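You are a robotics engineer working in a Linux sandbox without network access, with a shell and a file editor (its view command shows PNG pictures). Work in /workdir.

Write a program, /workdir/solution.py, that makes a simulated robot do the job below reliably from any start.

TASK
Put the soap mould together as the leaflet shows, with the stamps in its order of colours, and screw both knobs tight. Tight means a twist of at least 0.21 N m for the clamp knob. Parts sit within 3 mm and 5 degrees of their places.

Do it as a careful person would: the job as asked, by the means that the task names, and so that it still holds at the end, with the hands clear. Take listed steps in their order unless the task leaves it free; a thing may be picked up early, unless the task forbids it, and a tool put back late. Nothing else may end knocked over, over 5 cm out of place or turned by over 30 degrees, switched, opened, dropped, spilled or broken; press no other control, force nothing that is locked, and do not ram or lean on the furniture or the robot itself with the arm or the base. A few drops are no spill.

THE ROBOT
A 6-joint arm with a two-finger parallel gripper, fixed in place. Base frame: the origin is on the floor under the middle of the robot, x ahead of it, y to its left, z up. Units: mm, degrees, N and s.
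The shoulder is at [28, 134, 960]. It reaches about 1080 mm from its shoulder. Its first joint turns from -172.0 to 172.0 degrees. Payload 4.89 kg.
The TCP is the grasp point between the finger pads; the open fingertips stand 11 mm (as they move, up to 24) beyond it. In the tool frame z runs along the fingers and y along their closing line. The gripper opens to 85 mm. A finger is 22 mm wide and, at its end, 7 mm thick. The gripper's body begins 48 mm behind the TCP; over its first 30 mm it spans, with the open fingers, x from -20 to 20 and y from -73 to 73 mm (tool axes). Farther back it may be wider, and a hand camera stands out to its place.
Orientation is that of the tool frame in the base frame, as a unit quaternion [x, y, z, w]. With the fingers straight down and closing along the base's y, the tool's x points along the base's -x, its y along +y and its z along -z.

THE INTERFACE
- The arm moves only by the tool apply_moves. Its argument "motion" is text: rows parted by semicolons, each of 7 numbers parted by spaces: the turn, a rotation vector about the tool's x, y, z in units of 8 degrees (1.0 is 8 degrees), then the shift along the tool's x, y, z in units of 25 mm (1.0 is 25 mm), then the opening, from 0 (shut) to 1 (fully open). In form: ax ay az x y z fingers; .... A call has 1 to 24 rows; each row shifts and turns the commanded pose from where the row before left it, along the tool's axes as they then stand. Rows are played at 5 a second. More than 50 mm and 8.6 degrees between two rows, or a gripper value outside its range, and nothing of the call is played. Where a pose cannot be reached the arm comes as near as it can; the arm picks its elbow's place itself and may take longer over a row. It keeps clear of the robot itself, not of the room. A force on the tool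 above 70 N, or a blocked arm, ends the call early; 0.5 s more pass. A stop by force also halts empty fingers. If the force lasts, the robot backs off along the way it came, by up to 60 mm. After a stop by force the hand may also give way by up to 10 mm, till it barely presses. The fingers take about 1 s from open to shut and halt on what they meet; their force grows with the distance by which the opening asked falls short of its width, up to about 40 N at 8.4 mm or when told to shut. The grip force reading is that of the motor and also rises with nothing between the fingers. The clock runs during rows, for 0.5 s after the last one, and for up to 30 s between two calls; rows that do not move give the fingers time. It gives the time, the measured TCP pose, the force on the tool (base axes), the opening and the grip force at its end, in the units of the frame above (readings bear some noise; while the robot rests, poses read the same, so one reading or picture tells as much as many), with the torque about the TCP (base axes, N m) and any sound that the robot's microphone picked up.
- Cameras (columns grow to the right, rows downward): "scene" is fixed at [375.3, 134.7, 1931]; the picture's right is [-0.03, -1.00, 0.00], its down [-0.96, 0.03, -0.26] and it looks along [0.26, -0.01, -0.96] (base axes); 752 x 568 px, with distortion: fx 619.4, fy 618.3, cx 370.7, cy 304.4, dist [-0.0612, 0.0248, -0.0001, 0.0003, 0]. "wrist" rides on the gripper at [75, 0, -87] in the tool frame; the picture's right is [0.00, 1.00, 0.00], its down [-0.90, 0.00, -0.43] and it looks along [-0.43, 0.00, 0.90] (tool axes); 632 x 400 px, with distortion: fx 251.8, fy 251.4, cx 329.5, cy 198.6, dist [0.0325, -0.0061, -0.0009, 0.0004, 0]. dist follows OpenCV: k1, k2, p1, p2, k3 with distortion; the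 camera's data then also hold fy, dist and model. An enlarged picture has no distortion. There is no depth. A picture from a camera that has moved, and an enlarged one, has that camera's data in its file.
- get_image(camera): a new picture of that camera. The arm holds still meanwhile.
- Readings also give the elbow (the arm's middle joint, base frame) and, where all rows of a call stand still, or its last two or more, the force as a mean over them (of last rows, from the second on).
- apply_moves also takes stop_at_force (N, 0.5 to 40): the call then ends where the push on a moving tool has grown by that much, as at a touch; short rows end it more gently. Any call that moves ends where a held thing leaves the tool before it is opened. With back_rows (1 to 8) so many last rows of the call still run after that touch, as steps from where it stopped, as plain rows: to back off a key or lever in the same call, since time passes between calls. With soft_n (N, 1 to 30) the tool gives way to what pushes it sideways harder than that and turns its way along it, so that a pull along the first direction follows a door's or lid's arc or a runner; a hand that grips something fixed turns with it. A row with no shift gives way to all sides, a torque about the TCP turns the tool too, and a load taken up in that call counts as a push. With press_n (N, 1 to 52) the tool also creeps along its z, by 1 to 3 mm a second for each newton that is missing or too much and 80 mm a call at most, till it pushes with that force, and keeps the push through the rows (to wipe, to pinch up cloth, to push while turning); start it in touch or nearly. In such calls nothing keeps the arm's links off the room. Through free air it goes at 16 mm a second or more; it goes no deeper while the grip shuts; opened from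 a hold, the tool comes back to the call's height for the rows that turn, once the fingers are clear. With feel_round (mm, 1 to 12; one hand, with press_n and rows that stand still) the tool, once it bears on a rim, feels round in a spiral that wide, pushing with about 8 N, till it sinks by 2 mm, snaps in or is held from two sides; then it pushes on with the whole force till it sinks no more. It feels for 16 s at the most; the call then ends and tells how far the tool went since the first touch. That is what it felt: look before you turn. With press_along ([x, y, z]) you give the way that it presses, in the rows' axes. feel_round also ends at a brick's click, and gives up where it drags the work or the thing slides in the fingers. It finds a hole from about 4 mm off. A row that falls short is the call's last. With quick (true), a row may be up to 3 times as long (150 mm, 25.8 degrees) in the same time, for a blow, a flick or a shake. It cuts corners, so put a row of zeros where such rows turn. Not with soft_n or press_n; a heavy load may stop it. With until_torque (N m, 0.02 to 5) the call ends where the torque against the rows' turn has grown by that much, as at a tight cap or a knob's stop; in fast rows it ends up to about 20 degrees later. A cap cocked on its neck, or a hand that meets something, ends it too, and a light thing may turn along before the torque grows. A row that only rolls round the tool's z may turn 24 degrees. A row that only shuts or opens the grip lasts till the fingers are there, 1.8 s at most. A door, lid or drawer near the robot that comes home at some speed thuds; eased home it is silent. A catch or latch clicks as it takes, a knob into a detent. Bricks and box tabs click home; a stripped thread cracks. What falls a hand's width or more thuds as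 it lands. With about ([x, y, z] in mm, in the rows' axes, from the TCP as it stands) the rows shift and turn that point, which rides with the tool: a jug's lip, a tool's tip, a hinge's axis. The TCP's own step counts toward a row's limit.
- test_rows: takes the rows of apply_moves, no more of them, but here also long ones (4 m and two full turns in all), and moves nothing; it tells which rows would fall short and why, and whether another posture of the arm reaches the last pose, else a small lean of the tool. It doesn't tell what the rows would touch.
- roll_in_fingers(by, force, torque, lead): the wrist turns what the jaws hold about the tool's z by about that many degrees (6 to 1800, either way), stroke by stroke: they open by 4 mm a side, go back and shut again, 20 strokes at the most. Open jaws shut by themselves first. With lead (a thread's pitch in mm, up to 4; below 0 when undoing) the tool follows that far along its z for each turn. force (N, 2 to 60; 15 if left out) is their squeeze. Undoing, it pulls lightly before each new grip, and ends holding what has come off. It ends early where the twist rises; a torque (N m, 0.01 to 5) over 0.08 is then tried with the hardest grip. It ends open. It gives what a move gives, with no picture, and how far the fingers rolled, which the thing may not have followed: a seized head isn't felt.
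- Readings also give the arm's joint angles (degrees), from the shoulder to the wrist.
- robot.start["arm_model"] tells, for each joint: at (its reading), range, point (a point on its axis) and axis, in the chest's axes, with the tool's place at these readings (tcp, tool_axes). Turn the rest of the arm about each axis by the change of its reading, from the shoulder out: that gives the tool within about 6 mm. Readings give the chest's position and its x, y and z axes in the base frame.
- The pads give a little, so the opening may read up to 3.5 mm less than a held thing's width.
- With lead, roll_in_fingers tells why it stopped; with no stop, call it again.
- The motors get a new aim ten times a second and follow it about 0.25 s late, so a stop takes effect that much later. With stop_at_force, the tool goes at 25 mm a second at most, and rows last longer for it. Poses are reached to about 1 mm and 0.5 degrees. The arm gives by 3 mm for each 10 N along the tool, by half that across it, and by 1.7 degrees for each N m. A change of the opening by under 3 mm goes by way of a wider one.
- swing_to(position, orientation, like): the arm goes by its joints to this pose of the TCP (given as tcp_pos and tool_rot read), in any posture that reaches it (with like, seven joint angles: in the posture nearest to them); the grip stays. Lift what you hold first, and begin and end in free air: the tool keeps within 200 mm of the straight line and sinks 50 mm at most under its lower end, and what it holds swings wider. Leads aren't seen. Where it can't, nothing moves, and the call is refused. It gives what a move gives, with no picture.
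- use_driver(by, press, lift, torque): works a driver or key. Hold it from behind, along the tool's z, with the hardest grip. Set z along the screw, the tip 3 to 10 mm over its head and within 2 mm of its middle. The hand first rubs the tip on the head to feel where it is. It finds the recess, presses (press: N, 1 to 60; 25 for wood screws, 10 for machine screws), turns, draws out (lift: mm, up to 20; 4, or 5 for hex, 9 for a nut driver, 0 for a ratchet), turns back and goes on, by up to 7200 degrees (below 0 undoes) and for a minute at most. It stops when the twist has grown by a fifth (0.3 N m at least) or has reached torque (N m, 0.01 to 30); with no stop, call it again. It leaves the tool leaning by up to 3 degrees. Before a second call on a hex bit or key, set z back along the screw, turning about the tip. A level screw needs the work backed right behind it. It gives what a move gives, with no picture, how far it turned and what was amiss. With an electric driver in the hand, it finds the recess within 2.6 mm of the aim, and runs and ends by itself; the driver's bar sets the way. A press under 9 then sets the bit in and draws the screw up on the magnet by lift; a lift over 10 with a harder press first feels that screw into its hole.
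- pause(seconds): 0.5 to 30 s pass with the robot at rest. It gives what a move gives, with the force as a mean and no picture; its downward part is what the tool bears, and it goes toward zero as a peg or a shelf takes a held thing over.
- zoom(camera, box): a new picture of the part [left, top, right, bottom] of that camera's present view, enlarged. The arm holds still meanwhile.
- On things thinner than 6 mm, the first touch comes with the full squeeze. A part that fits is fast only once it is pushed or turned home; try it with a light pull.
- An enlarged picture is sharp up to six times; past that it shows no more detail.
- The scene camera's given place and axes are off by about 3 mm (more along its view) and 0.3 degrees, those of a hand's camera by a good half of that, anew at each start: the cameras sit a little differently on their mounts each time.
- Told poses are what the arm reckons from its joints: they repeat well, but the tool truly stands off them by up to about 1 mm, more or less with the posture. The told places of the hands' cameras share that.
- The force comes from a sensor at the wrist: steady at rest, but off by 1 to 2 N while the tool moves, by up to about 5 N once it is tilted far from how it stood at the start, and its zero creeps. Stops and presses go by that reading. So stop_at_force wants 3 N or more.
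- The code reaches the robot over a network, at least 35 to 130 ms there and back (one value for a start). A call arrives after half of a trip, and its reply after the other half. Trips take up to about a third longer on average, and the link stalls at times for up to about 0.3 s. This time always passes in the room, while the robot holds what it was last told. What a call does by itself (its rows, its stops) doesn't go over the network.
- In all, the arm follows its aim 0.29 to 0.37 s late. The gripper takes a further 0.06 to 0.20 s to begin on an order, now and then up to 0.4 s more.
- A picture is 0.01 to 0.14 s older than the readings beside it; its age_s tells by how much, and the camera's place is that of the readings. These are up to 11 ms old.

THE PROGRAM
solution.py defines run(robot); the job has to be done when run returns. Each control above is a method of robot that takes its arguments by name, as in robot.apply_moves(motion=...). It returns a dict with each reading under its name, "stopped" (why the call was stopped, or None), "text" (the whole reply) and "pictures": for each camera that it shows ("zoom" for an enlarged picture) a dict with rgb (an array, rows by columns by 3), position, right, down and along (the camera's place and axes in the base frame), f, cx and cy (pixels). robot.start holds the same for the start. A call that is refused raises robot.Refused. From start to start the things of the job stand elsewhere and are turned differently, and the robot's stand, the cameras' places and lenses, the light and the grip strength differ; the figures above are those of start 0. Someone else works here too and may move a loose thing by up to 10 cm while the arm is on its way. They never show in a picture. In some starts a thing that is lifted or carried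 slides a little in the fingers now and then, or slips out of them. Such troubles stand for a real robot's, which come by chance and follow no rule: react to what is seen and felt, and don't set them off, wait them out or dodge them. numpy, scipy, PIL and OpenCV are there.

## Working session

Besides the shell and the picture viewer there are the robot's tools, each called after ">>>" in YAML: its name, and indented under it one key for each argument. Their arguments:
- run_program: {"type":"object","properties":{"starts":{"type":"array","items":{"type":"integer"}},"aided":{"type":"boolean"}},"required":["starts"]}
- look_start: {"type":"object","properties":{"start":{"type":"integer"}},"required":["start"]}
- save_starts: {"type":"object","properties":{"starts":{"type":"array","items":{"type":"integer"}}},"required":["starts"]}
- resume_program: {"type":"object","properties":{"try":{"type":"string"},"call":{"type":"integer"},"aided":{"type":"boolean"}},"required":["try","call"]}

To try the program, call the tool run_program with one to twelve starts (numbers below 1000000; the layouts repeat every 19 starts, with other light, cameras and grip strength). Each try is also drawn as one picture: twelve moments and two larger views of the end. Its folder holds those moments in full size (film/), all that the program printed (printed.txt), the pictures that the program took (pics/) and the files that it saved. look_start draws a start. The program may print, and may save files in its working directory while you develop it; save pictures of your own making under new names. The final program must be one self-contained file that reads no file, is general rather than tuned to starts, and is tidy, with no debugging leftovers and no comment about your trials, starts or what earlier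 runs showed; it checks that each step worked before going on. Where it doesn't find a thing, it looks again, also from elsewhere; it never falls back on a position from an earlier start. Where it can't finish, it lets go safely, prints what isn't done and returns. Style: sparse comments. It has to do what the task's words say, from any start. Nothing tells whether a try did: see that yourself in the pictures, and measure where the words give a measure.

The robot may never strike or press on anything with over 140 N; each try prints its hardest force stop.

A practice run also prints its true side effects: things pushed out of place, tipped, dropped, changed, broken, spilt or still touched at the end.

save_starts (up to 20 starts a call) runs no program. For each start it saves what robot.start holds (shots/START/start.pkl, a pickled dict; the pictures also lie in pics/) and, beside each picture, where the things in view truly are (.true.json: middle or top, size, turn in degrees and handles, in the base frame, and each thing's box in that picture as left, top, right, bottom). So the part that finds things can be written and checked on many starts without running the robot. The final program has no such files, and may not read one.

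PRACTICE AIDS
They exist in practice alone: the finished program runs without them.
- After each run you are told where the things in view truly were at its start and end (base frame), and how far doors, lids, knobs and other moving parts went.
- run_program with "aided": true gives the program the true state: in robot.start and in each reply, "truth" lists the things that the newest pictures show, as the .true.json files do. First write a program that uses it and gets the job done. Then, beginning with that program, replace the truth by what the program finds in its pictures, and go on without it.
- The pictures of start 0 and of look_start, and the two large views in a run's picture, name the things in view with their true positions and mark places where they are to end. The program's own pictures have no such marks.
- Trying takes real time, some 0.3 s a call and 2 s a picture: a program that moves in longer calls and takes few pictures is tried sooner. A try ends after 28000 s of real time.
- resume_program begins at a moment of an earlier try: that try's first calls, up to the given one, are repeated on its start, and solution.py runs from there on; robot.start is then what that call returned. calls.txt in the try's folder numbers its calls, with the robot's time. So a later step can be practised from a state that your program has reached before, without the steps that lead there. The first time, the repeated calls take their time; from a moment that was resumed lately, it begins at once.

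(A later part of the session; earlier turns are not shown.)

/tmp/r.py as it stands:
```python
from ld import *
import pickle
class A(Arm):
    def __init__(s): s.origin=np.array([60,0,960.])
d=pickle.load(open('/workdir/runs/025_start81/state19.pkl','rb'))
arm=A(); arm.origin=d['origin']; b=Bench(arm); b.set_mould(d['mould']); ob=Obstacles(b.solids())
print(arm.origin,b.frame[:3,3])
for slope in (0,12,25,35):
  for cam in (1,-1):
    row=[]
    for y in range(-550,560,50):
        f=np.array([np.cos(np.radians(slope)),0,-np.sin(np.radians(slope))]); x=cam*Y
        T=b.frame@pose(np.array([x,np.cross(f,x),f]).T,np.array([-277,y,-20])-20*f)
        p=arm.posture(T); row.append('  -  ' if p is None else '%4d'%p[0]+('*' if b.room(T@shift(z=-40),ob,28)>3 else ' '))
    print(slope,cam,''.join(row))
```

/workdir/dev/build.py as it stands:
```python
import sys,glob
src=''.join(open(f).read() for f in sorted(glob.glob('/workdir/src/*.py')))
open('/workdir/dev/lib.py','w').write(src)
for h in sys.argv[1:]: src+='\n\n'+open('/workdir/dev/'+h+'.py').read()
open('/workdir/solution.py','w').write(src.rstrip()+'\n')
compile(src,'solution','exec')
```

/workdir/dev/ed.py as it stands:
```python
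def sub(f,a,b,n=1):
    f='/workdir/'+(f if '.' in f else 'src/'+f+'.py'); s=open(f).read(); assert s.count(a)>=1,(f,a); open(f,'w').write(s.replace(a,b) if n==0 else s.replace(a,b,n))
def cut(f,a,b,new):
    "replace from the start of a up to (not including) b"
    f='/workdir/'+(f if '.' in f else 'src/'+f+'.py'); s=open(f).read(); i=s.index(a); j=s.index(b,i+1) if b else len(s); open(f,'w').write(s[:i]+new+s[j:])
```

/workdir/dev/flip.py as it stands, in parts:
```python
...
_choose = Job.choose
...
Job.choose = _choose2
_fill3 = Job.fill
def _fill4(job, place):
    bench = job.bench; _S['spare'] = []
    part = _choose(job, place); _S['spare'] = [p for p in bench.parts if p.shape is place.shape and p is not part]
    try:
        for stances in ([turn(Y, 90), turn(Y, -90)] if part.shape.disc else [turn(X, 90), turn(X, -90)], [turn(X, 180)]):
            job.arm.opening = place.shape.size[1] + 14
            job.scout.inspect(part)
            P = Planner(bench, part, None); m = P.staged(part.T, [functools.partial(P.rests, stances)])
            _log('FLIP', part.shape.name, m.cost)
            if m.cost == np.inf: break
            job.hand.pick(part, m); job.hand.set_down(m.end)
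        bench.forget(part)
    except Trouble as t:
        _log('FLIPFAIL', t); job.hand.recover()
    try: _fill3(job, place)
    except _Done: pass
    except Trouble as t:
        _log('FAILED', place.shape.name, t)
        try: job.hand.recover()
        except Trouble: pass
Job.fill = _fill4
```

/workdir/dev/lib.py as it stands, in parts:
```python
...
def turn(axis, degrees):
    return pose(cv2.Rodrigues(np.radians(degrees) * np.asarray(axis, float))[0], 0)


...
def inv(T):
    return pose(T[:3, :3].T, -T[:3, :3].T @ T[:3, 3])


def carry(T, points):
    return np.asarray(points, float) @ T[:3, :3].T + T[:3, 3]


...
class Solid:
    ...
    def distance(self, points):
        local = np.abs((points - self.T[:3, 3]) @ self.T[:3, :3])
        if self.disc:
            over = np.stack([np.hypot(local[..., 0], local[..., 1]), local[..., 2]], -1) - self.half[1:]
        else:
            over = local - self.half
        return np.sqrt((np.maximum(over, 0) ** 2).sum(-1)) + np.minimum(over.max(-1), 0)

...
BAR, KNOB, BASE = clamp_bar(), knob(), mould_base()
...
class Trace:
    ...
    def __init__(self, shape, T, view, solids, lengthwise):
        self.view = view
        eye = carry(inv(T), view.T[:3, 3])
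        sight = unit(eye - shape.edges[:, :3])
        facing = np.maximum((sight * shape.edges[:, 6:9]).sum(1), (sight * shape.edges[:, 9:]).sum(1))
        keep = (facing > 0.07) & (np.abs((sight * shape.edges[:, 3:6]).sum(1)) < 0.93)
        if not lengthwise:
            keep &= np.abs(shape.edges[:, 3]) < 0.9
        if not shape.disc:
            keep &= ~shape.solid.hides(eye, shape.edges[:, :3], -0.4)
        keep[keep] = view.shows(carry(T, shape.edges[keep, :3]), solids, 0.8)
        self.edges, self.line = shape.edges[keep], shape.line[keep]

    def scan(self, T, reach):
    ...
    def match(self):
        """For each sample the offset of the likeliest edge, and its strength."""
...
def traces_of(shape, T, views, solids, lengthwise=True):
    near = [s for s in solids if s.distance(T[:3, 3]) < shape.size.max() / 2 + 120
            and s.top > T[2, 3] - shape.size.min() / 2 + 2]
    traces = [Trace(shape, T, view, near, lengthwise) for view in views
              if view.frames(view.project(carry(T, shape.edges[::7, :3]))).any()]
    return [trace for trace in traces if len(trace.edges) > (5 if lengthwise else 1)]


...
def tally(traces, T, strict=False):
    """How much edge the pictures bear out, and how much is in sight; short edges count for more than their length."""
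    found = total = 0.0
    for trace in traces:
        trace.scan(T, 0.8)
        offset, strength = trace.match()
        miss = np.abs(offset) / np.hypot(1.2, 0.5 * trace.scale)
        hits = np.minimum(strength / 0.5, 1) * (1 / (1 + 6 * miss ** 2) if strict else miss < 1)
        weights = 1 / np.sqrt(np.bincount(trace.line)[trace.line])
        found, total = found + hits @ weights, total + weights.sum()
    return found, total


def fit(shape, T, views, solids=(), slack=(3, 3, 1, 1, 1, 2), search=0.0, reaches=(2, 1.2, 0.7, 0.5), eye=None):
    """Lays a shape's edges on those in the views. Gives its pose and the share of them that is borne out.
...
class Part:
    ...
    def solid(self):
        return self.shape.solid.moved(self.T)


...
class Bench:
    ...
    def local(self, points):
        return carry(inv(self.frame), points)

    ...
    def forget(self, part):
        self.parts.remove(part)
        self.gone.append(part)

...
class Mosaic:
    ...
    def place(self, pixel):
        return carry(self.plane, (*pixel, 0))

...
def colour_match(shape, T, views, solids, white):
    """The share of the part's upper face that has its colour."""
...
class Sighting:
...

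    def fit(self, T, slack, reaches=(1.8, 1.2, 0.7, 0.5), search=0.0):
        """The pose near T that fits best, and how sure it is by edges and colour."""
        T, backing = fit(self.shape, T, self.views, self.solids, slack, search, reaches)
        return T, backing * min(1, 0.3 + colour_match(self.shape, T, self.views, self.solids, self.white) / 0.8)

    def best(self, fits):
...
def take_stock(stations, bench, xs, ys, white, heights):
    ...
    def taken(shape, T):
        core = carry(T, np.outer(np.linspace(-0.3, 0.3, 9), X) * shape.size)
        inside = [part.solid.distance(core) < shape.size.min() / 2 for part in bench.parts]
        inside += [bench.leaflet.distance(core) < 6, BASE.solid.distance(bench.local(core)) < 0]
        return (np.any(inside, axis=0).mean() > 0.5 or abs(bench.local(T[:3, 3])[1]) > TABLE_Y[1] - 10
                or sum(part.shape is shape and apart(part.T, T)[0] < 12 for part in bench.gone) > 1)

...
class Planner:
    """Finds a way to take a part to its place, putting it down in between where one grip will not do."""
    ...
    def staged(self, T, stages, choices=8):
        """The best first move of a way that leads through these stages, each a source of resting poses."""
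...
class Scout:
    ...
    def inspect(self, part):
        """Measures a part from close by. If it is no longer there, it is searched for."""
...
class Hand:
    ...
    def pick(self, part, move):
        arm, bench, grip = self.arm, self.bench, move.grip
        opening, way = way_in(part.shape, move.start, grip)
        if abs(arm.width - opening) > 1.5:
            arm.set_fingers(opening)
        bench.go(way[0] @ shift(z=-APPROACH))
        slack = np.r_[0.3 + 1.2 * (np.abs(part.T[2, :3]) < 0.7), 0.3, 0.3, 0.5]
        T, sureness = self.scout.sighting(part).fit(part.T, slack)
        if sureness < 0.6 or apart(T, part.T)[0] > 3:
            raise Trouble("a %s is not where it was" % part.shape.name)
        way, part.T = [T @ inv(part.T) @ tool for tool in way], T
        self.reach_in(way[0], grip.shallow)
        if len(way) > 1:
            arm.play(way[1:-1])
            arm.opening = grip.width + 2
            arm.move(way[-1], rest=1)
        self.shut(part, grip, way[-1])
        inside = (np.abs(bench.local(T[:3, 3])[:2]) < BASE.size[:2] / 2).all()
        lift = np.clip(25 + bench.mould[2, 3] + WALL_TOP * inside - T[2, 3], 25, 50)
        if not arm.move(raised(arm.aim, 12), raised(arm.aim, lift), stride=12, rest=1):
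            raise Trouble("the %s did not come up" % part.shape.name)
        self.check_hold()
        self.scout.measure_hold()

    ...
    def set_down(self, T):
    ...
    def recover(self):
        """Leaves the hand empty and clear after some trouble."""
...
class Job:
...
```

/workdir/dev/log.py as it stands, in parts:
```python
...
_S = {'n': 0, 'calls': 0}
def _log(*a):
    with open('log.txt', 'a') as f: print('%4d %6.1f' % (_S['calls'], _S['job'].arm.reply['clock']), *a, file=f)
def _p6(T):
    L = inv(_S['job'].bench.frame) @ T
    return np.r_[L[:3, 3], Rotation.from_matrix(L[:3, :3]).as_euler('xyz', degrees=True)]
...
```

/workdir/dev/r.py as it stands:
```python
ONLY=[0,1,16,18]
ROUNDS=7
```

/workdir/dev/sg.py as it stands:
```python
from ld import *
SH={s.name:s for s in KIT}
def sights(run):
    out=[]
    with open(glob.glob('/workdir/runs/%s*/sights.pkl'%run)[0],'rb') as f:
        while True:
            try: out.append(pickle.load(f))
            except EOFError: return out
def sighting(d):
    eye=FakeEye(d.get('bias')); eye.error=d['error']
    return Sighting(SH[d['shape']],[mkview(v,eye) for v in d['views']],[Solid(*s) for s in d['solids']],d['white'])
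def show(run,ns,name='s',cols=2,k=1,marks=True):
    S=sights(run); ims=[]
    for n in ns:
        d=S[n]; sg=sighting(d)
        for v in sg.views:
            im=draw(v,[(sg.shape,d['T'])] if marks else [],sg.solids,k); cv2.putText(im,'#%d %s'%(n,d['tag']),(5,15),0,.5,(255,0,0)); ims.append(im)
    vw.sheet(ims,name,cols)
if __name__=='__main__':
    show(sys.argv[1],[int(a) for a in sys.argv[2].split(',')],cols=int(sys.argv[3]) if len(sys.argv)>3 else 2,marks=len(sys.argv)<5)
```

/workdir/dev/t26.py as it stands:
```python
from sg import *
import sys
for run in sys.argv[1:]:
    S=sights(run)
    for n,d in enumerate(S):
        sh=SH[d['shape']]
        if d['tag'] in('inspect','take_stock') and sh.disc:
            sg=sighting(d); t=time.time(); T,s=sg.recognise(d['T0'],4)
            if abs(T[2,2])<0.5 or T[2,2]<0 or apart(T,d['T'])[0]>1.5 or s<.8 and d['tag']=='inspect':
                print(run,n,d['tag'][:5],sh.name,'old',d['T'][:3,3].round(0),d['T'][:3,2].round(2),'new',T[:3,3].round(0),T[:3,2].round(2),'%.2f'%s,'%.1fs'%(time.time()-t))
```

View /workdir/v/s1.png

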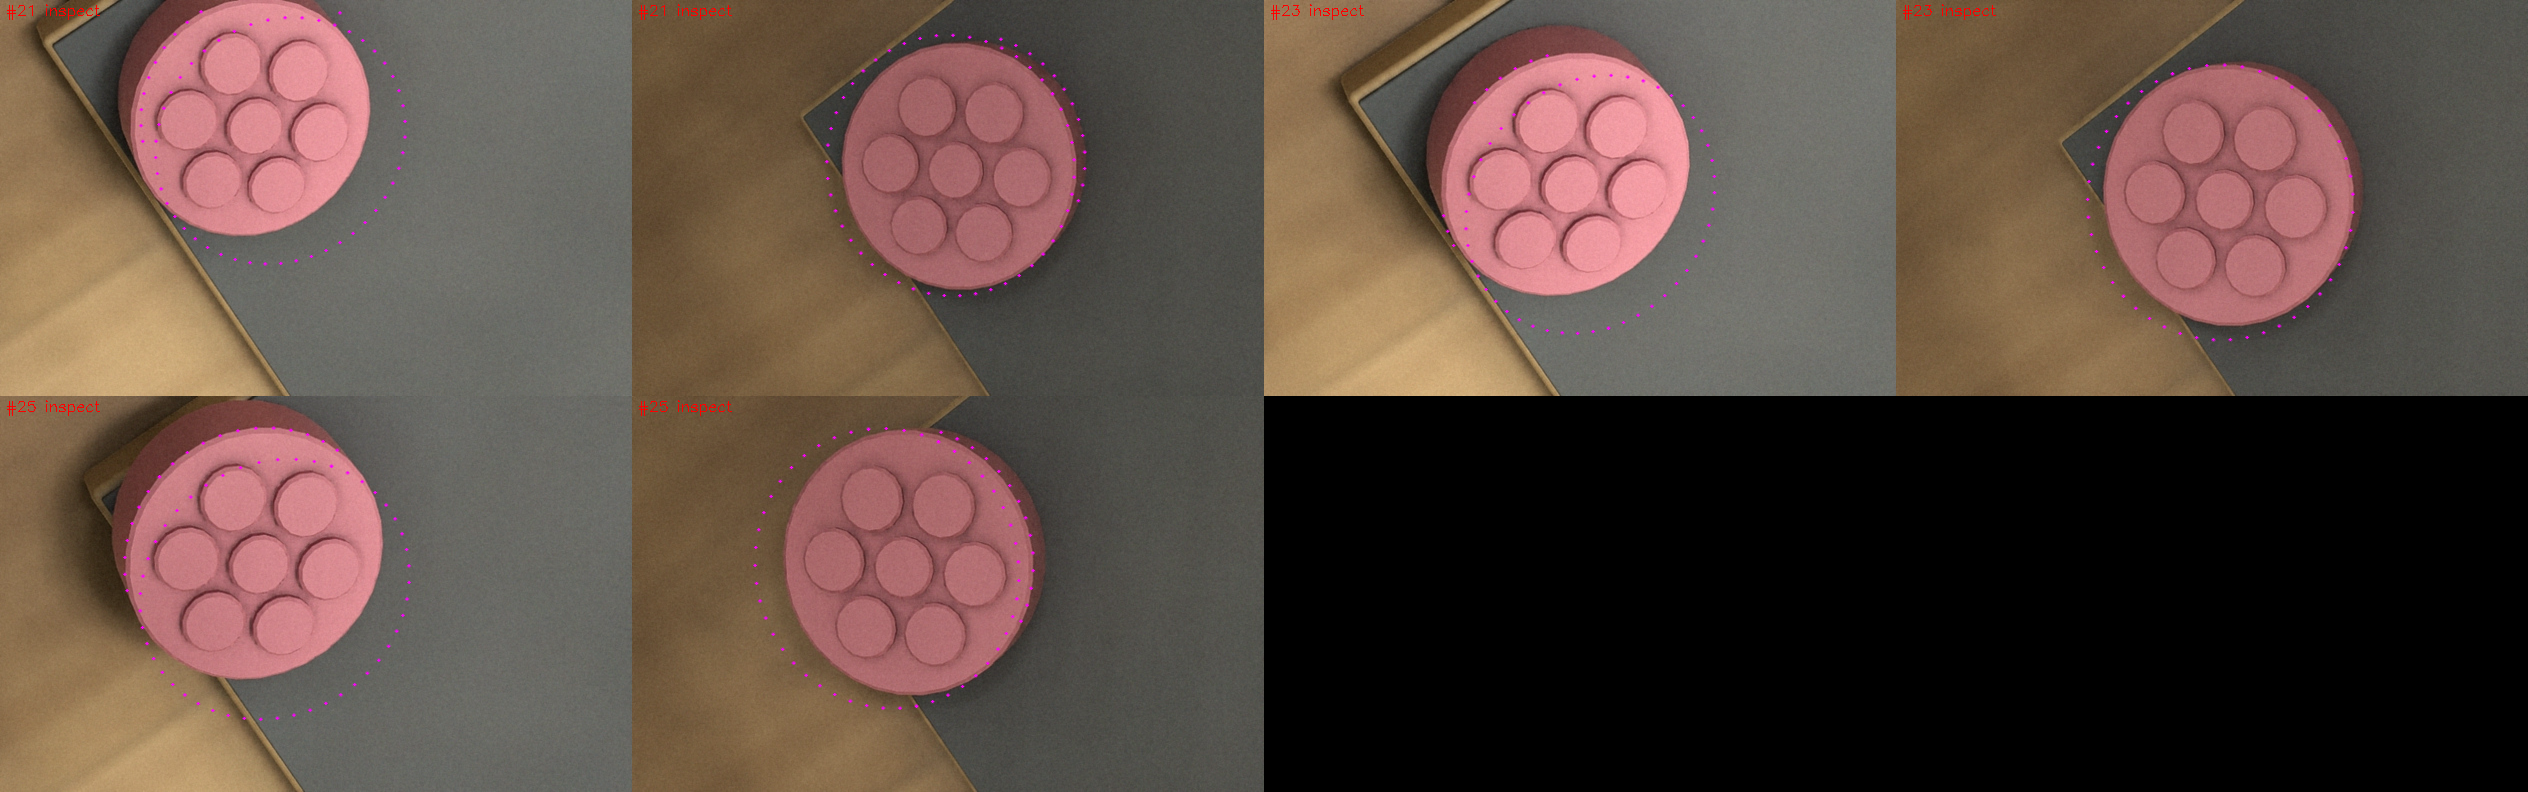

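View /workdir/v/s2.png

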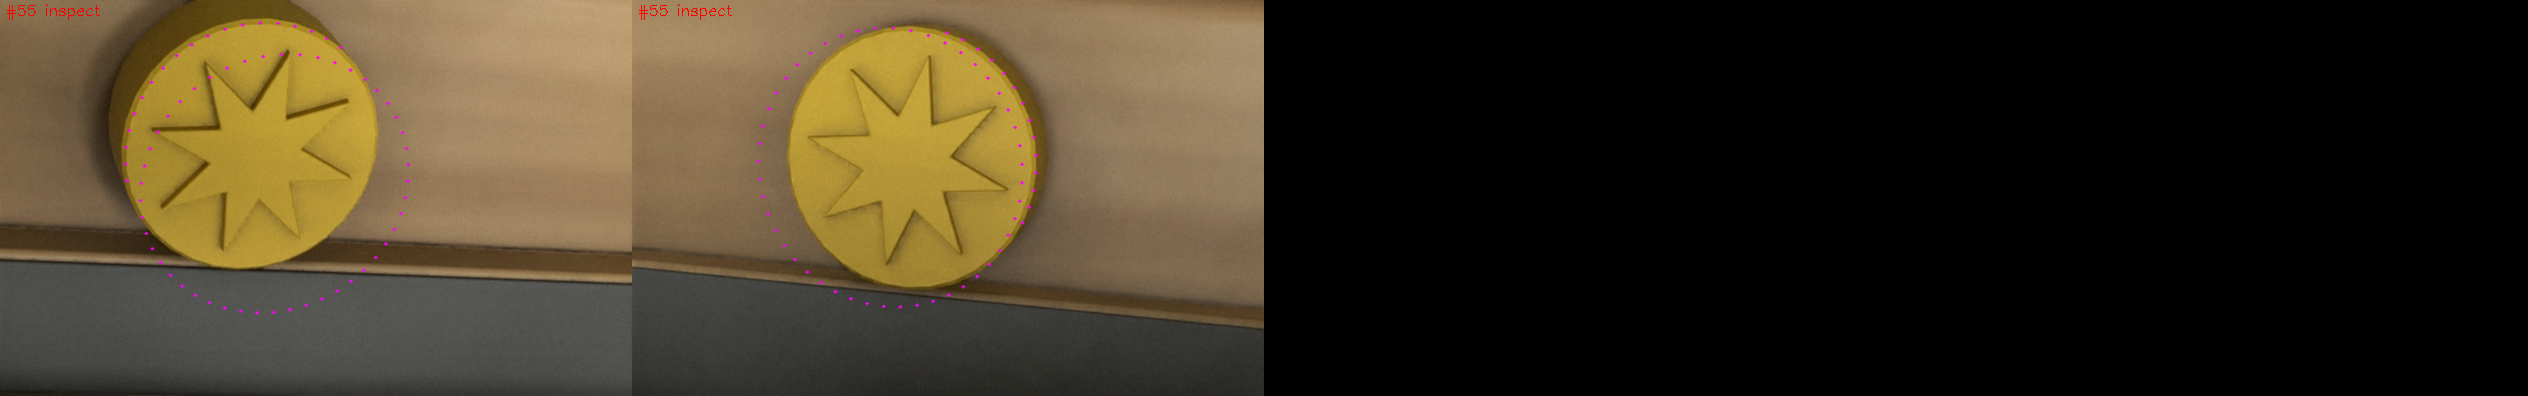

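```bash
cd /workdir; cat dev/t4.py; cat > dev/t27.py <<'E'
from sg import *
import collections
R=collections.defaultdict(list)
for run in sorted(glob.glob('/workdir/runs/034_*')):
    S=sights(run.split('/')[-1])
    for n,d in enumerate(S):
        sh=SH[d['shape']]
        if d['tag'] in ('inspect','pick','advance') and sh.disc:
            sg=sighting(d); T=d['T']
            tr=traces_of(sh,T,sg.views,sg.solids); f,t=tally(tr,T); fs,_=tally(tr,T,True)
            c=colour_match(sh,T,sg.views,sg.solids,sg.white)
            # strong-edge variant
            F=0
            for q in tr:
                q.scan(T,.8); o,s=q.match(); F+=(np.clip((s-.3)/.4,0,1)*(np.abs(o)/np.hypot(1.2,.5*q.scale)<1))@(1/np.sqrt(np.bincount(q.line)[q.line]))
            R[(sh is KNOB,d['tag'])].append(((f+1.5)/(t+3),(fs+1.5)/(t+3),(F+1.5)/(t+3),c,int(run[-3:]),n))
for k,a in R.items():
    a=np.array(a); print(k,len(a)); print(a[np.argsort(a[:,0])][:7].tolist().__repr__()[:0]); print(a[np.argsort(a[:,0])][:6]); print('median',np.median(a,0),'min col',np.sort(a[:,3])[:5])
E
./py dev/t27.py
```

```text
from ld import *
import lib
W=pickle.load(open('dev/leaf.pkl','rb'))
lib.DEBUG='-v' in sys.argv
for s in [int(a) for a in sys.argv[1:] if a!='-v']:
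    o,d=surv(s); F=o['F']; t=time.time()
    b=Bench(None); b.set_mould(o['M']); b.set_leaflet(W[s][0])
    take_stock(d["survey"],b,(-290,330),(-665,665),W[s][1],(MAT,TABLE))
    errs=[]
    for tr in o['truth']:
        p=min(b.parts,key=lambda p:np.linalg.norm(p.T[:3,3]-tr['centre'])); e=p.T[:3,3]-tr['centre']
        tilt=angle(p.T[:3,2],Z); errs.append((e,tilt,tr,p))
    m=np.median([e[0] for e in errs],axis=0)
    print(s,round(time.time()-t),'s missing',[(sh.name,b.missing(sh)) for sh in KIT if b.missing(sh)],'bias',m,[(tr['name'],(e-m).round(1).tolist(),round(tilt),tr['tilt']) for e,tilt,tr,p in errs if np.abs(e-m).max()>2 or min(abs(tilt-tr['tilt']),abs(180-tilt-tr['tilt']))>3 or (tilt>100 and p.shape not in (SIDE,END))],flush=True)
    pickle.dump([(p.shape.name,p.T) for p in b.parts],open('dev/stock%d.pkl'%s,'wb'))
(False, 'inspect') 112

[[  0.18   0.13   0.06   0.   199.    27.  ]
 [  0.19   0.13   0.06   0.   191.    37.  ]
 [  0.2    0.15   0.06   0.   190.    43.  ]
 [  0.24   0.16   0.11   0.   195.    37.  ]
 [  0.46   0.26   0.1    0.   193.    37.  ]
 [  0.5    0.32   0.14   0.   205.    22.  ]]
median [  0.94   0.76   0.94   1.   198.    20.  ] min col [0. 0. 0. 0. 0.]
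(False, 'pick') 105

[[  0.24   0.18   0.11   0.   199.    26.  ]
 [  0.26   0.19   0.13   0.   195.     6.  ]
 [  0.26   0.18   0.11   0.   190.    42.  ]
 [  0.26   0.2    0.11   0.   191.     6.  ]
 [  0.5    0.33   0.18   0.   193.     6.  ]
 [  0.59   0.38   0.26   0.   205.    11.  ]]
median [  0.89   0.79   0.89   1.   198.    21.  ] min col [0. 0. 0. 0. 0.]
(False, 'advance') 95

[[  0.85   0.84   0.85   1.   199.    46.  ]
 [  0.85   0.66   0.85   1.   200.     9.  ]
 [  0.88   0.86   0.88   1.   205.    16.  ]
 [  0.89   0.86   0.89   1.   200.     4.  ]
 [  0.89   0.87   0.89   1.   200.    24.  ]
 [  0.89   0.87   0.89   1.   205.    43.  ]]
median [  0.89   0.84   0.89   1.   198.    24.  ] min col [0.56 0.75 0.81 0.81 0.81]
(True, 'inspect') 37

[[  0.91   0.76   0.88   0.66 199.   113.  ]
 [  0.93   0.62   0.92   0.78 198.   116.  ]
 [  0.94   0.82   0.92   0.88 200.   101.  ]
 [  0.94   0.8    0.93   0.81 191.   108.  ]
 [  0.94   0.82   0.92   0.81 200.   106.  ]
 [  0.94   0.8    0.92   0.81 199.   108.  ]]
median [  0.96   0.79   0.94   0.84 198.   116.  ] min col [0.44 0.5  0.56 0.66 0.75]
(True, 'pick') 27

[[  0.89   0.75   0.8    0.94 199.   104.  ]
 [  0.91   0.79   0.88   0.88 207.    97.  ]
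 [  0.91   0.8    0.88   0.94 195.   123.  ]
 [  0.91   0.79   0.9    1.   195.   117.  ]
 [  0.92   0.81   0.89   0.88 214.   126.  ]
 [  0.92   0.75   0.9    0.94 205.   122.  ]]
median [  0.93   0.8    0.92   0.88 198.   112.  ] min col [0.81 0.81 0.88 0.88 0.88]
(True, 'advance') 24

[[  0.57   0.33   0.46   0.81 200.   105.  ]
 [  0.65   0.53   0.62   0.88 199.   112.  ]
 [  0.66   0.4    0.5    0.69 201.   131.  ]
 [  0.71   0.43   0.65   0.88 197.   110.  ]
 [  0.73   0.45   0.64   0.88 197.   100.  ]
 [  0.85   0.59   0.83   0.88 195.   120.  ]]
median [  0.91   0.64   0.89   0.88 198.5  115.  ] min col [0.69 0.81 0.81 0.81 0.81]
```

```bash
cd /workdir; cat > /tmp/e1.py <<'E'
from ed import *
sub('d_vision','''        self.view = view
        eye = carry(inv(T), view.T[:3, 3])''','''        self.view = view
        self.faint = (0.3, 0.7) if shape.disc else (0, 0.5)  # the strengths that count for nothing and in full
        eye = carry(inv(T), view.T[:3, 3])''')
sub('d_vision','np.minimum(strength / 0.5, 1) * (1 /','np.interp(strength, trace.faint, (0, 1)) * (1 /')
sub('f_find','''    def fit(self, T, slack, reaches=(1.8, 1.2, 0.7, 0.5), search=0.0):
        """The pose near T that fits best, and how sure it is by edges and colour."""
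        T, backing = fit(self.shape, T, self.views, self.solids, slack, search, reaches)
        return T, backing * min(1, 0.3 + colour_match(self.shape, T, self.views, self.solids, self.white) / 0.8)
''','''    def fit(self, T, slack, reaches=(1.8, 1.2, 0.7, 0.5), search=0.0, by_colour=True):
        """The pose near T that fits best, and how sure it is by edges and colour."""
        T, backing = fit(self.shape, T, self.views, self.solids, slack, search, reaches)
        colour = colour_match(self.shape, T, self.views, self.solids, self.white) if by_colour else 1
        return T, backing * min(1, 0.3 + colour / 0.8)
''')
sub('h_job','.fit(part.T, slack)','.fit(part.T, slack, by_colour=not part.shape.disc)')
E
./py /tmp/e1.py; python dev/build.py log flip r; ./py dev/t26.py 035_start222 | grep inspe | cut -c4-150;  (./py dev/t4.py 19 20 21 22 23 24 & ./py dev/t4.py 25 26 27 28 29 30 & ./py dev/t4.py 31 32 33 34 35 36 37 & wait) | cut -c1-250; nproc
```

```text
_start222 4 inspe pink stamp old [ 855. -286.  756.] [-1.    0.04  0.01] new [ 855. -286.  756.] [-1.    0.04  0.01] 0.86 0.2s
_start222 9 inspe pink stamp old [ 862. -288.  746.] [-0.11  0.01  0.99] new [ 855. -286.  757.] [-1.    0.05  0.03] 0.89 0.7s
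_start222 13 inspe pink stamp old [ 852. -287.  745.] [-0.  0.  1.] new [ 846. -288.  757.] [-0.89 -0.46  0.  ] 0.89 0.7s
_start222 21 inspe pink stamp old [ 445. -254.  766.] [-0.  0.  1.] new [ 446. -256.  766.] [-0.  0.  1.] 0.64 0.6s
_start222 23 inspe pink stamp old [ 446. -256.  764.] [-0.02  0.12  0.99] new [ 446. -256.  764.] [-0.02  0.12  0.99] 0.65 0.7s
_start222 25 inspe pink stamp old [ 439. -261.  766.] [-0.  0.  1.] new [ 439. -261.  766.] [-0.  0.  1.] 0.61 0.7s
_start222 27 inspe pink stamp old [ 439. -261.  766.] [-0.  0.  1.] new [ 439. -261.  766.] [-0.  0.  1.] 0.61 0.7s
_start222 29 inspe pink stamp old [ 440. -260.  764.] [-0.    0.13  0.99] new [ 439. -261.  766.] [-0.  0.  1.] 0.61 0.8s
_start222 30 inspe pink stamp old [ 437. -316.  763.] [0.01 0.12 0.99] new [ 436. -316.  745.] [ 0. -0.  1.] 0.09 0.7s
_start222 47 inspe yellow stamp old [ 936. -290.  747.] [ 0. -0.  1.] new [ 936. -290.  746.] [-0.  0. -1.] 0.94 0.3s
_start222 51 inspe yellow stamp old [ 857. -285.  745.] [-0. -0.  1.] new [ 846. -275.  745.] [-0.  0.  1.] 0.09 0.8s
Still running in the background as job /tmp/bash_jobs.1000/baeea319ba36 (pid 2992).
```

```bash
cd /workdir; cat dev/t22.py; (./py dev/t22.py 034 0 & ./py dev/t22.py 034 1; wait) | cut -c1-200
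```

```text
from sg import *
import os
for r in sorted(glob.glob('/workdir/runs/%s*'%sys.argv[1]))[int(sys.argv[2])::2]:
    name=os.path.basename(r); S=sights(name); t=time.time(); k=0
    for n,d in enumerate(S):
        if d['tag']!='hold': continue
        sg=sighting(d); tool=sg.views[0].tool; H,s=sg.held(inv(tool)@d['T0']); k+=1
        old=inv(tool)@d['T']; D=H@inv(old)
        diff=np.r_[(H-old)[:3,3],gap(np.eye(4),D)[3:]]
        if np.abs(diff).max()>1.0: print(name,n,d['shape'],diff.round(1),'old',(old-inv(tool)@d['T0'])[:3,3].round(1),round(s,2),flush=True)
    print(name,k,'holds %.1f s each'%((time.time()-t)/k),flush=True)
034_start191 46 holds 3.1 s each
034_start190 48 holds 3.2 s each
034_start195 54 mould side [-1.2 -0.2 -4.2 -0.1 -3.5  0.2] old [-0.7  0.6 -0.7] 0.95
034_start195 52 holds 2.6 s each
034_start193 52 holds 2.5 s each
034_start198 52 holds 1.4 s each
034_start197 48 holds 1.5 s each
034_start200 46 holds 1.2 s each
034_start199 46 holds 1.1 s each
034_start205 3 pink stamp [-0.9 -0.1  1.7  0.  -2.  -0. ] old [0.9 0.  0.7] 0.84
034_start205 30 blue stamp [ 5.7 -0.   3.8  0.   0.8  0. ] old [-0.2  0.  -0. ] 0.88
034_start205 31 blue stamp [ 5.5 -0.1  3.7 -0.   0.4 -0. ] old [0.1 0.  0.1] 0.88
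034_start205 32 blue stamp [ 5.4 -0.   3.6  0.   0.   0. ] old [ 0.1 -0.   0.1] 0.88
034_start205 33 blue stamp [5.5 0.1 3.  0.  3.2 0. ] old [-0.  -0.1  0. ] 0.87
034_start205 75 mould end [-0.5 -0.  -0.1  0.  -1.6  0. ] old [ 0.3  0.  -0.2] 0.9
034_start205 55 holds 0.9 s each
034_start201 54 holds 0.9 s each
034_start214 58 mould side [-1.  -0.2 -3.6 -0.1 -2.9  0.2] old [-0.9  0.4 -0.7] 0.91
034_start207 46 holds 1.0 s each
034_start214 53 holds 0.9 s each
```

```bash
cd /workdir; cat /tmp/bash_jobs.1000/baeea319ba36/stdout | tail -22 | cut -c1-220; nproc; grep -B4 -A6 'hold#54' runs/034_start195/log.txt | sed 's/  */ /g' | cut -c1-160;  grep -B4 -A6 'hold#58' runs/034_start214/log.txt | sed 's/  */ /g' | cut -c1-160
```

```text
_start222 47 inspe yellow stamp old [ 936. -290.  747.] [ 0. -0.  1.] new [ 936. -290.  746.] [-0.  0. -1.] 0.94 0.3s
_start222 51 inspe yellow stamp old [ 857. -285.  745.] [-0. -0.  1.] new [ 846. -275.  745.] [-0.  0.  1.] 0.09 0.8s
25 105 s missing [] bias [ 0.67  0.66 -1.85] []
31 109 s missing [] bias [-0.8   1.81 -2.13] [('star stamp', [-0.0, -0.5, -2.0], 1, 0)]
19 114 s missing [] bias [-2.32  2.99 -0.53] [('short divider', [0.1, 0.6, -4.1], 0, 0)]
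32 92 s missing [] bias [-1.26 -0.72 -0.21] []
26 107 s missing [] bias [ 2.5  -0.53 -0.38] []
20 99 s missing [] bias [ 0.06  0.13 -0.71] []
33 122 s missing [] bias [-0.5  -0.21  1.16] [('ring stamp', [-1.0, 1.5, 4.0], 9, 0)]
21 115 s missing [] bias [-1.61  0.47 -0.72] []
27 118 s missing [] bias [-1.35 -1.43  0.73] [('star stamp', [-0.2, 0.7, 1.3], 3, 0)]
34 122 s missing [] bias [ 1.88  1.33 -1.52] []
28 124 s missing [] bias [0.47 1.84 1.42] []
22 135 s missing [] bias [-1.06  0.46 -0.87] []
35 158 s missing [] bias [ 0.38 -1.44 -1.22] []
29 162 s missing [] bias [ 0.32 -0.83 -0.81] []
23 158 s missing [] bias [-0.27 -1.13  0.18] []
30 191 s missing [] bias [ 1.79  0.57 -0.32] []
24 199 s missing [] bias [0.74 0.11 0.67] []
36 224 s missing [] bias [ 2.45 -1.06  0.11] []
37 103 s missing [] bias [ 0.16 -1.11 -0.3 ] [('star stamp', [-1.2, -0.5, 0.0], 25, 29)]
2
2
 313 402.3 inspect#52 mould side [-263.3 44.9 -20.5 90. 0.1 -90.1] [ 0. -0.1 -0. ] 0.94
 313 402.3 plan stage c30.6 play 14 tool [-296.2 65. -20.5 90. -0.1 89.9] -> [ 170. -490. 28.5 -180. 0. 179.9]
 318 412.2 pick#53 [ 0.4 -0.3 0. -0.2 -0.1 0.2] 0.97
 328 427.1 shut mould side [ 0.3 -0.7 -0.4 -0.4 -0.2 -0. ] F [0.3 2.6 0.4] M [-0.24, 0.15, -0.31]
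 331 428.9 hold#54 [-0.7 0.6 -0.7 0.3 2. -0.1] 0.93 w 11.9 SLID
 334 435.3 hold#55 [-0.2 -0.2 -4.9 -0.1 -2.5 0.1] 0.95 w 11.9 SLID
 347 451.5 inspect#56 mould side [ 189.7 -490.4 -4. -0.3 -0.1 -0.2] [-0.9 -0.1 0.7] 0.98
 347 451.5 plan final c0.6 play 14 tool [ 189.7 -490.3 25. -179.7 0.1 179.8] -> [ -77.9 0. 46.6 -179.9 0. 90. ]
 350 456.0 pick#57 [ 0.2 0. 0.1 0. -0.1 -0. ] 0.97
 361 469.3 hold#58 [ 0.1 0.2 0. 0.1 -0.2 -0. ] 0.95 w 11.9 
 364 474.8 hold#59 [ 0. 0. -0.1 0. 0. -0.1] 0.95 w 11.9 
 338 430.1 inspect#56 mould side [-263. 44.8 -20.5 89.9 -0. -90.2] [ 0. 0.2 -0.3] 0.95
 338 430.1 plan stage c30.6 play 14 tool [-295.9 64.9 -20.4 90.1 0. 89.8] -> [ 170. -490. 28.5 -180. 0. -180. ]
 343 440.1 pick#57 [ 0.3 -0.2 -0.1 -0.1 -0.1 0. ] 0.96
 353 455.2 shut mould side [-0.4 -0.5 -0.1 -0.2 0.2 -0.3] F [-1.1 0.2 1. ] M [0.08, 0.14, 0.05]
 356 457.1 hold#58 [-0.9 0.4 -0.7 0.1 1.6 0. ] 0.82 w 12.0 
 359 463.9 hold#59 [ 0.2 -0.2 -5.1 -0.1 -2. 0.1] 0.96 w 12.0 SLID
 372 480.7 inspect#60 mould side [ 189.8 -489.9 -3.8 -0.3 -0.1 0.1] [-0.6 0.2 0.2] 0.98
 372 480.7 plan final c0.6 play 14 tool [ 189.8 -489.7 25.2 -179.7 0.1 -179.9] -> [ -78. -0. 46.5 -180. -0. 90. ]
 375 485.3 pick#61 [-0.1 -0.1 -0. -0. -0. -0. ] 0.97
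 383 494.1 hold#62 [0.1 0. 0.2 0.1 0.1 0. ] 0.96 w 12.0 
 386 500.5 hold#63 [ 0. -0. -0. 0. 0. -0.] 0.96 w 12.0 
```

```bash
cd /workdir; cat > /tmp/e1.py <<'E'
from ed import *
sub('f_find','''        inside = [part.solid.distance(core) < shape.size.min() / 2 for part in bench.parts]
''','''        inside = [part.solid.distance(core) < shape.size.min() / 2 + 6 * (part.shape is shape and shape.disc)
                  for part in bench.parts]
''')
cut('dev/flip.py','_fill3 = Job.fill',None,'''_fill3 = Job.fill
def _fill4(job, place):
    bench = job.bench; _S['spare'] = []; _S['k'] = _S.get('k', -1) + 1
    part = _choose(job, place); _S['spare'] = [p for p in bench.parts if p.shape is place.shape and p is not part]
    rim = [turn(Y, 90), turn(Y, -90)]
    try:
        for stances in ([rim, [turn(X, 180)]] if _S['k'] % 2 else [rim] if part.shape.disc else [rim, [turn(X, 90), turn(X, -90)]]):
            job.arm.opening = place.shape.size[1] + 14
            job.scout.inspect(part)
            P = Planner(bench, part, None)
            P.spots = [s for s in P.spots if abs(bench.local(s)[1]) < 520]
            m = P.staged(part.T, [functools.partial(P.rests, stances)])
            _log('FLIP', part.shape.name, m.cost, None if m.end is None else _p6(m.end))
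            if m.cost == np.inf: break
            job.hand.pick(part, m); job.hand.set_down(m.end)
        bench.forget(part)
    except Trouble as t:
        _log('FLIPFAIL', t); job.hand.recover()
    try: _fill3(job, place)
    except _Done: pass
    except Trouble as t:
        _log('FAILED', place.shape.name, t)
        try: job.hand.recover()
        except Trouble: pass
Job.fill = _fill4
''')
E
./py /tmp/e1.py; printf 'ONLY=[0,1,18,19,16,17]\nROUNDS=8\n' > dev/r.py; python dev/build.py log flip r
```

```text
(no output)
```

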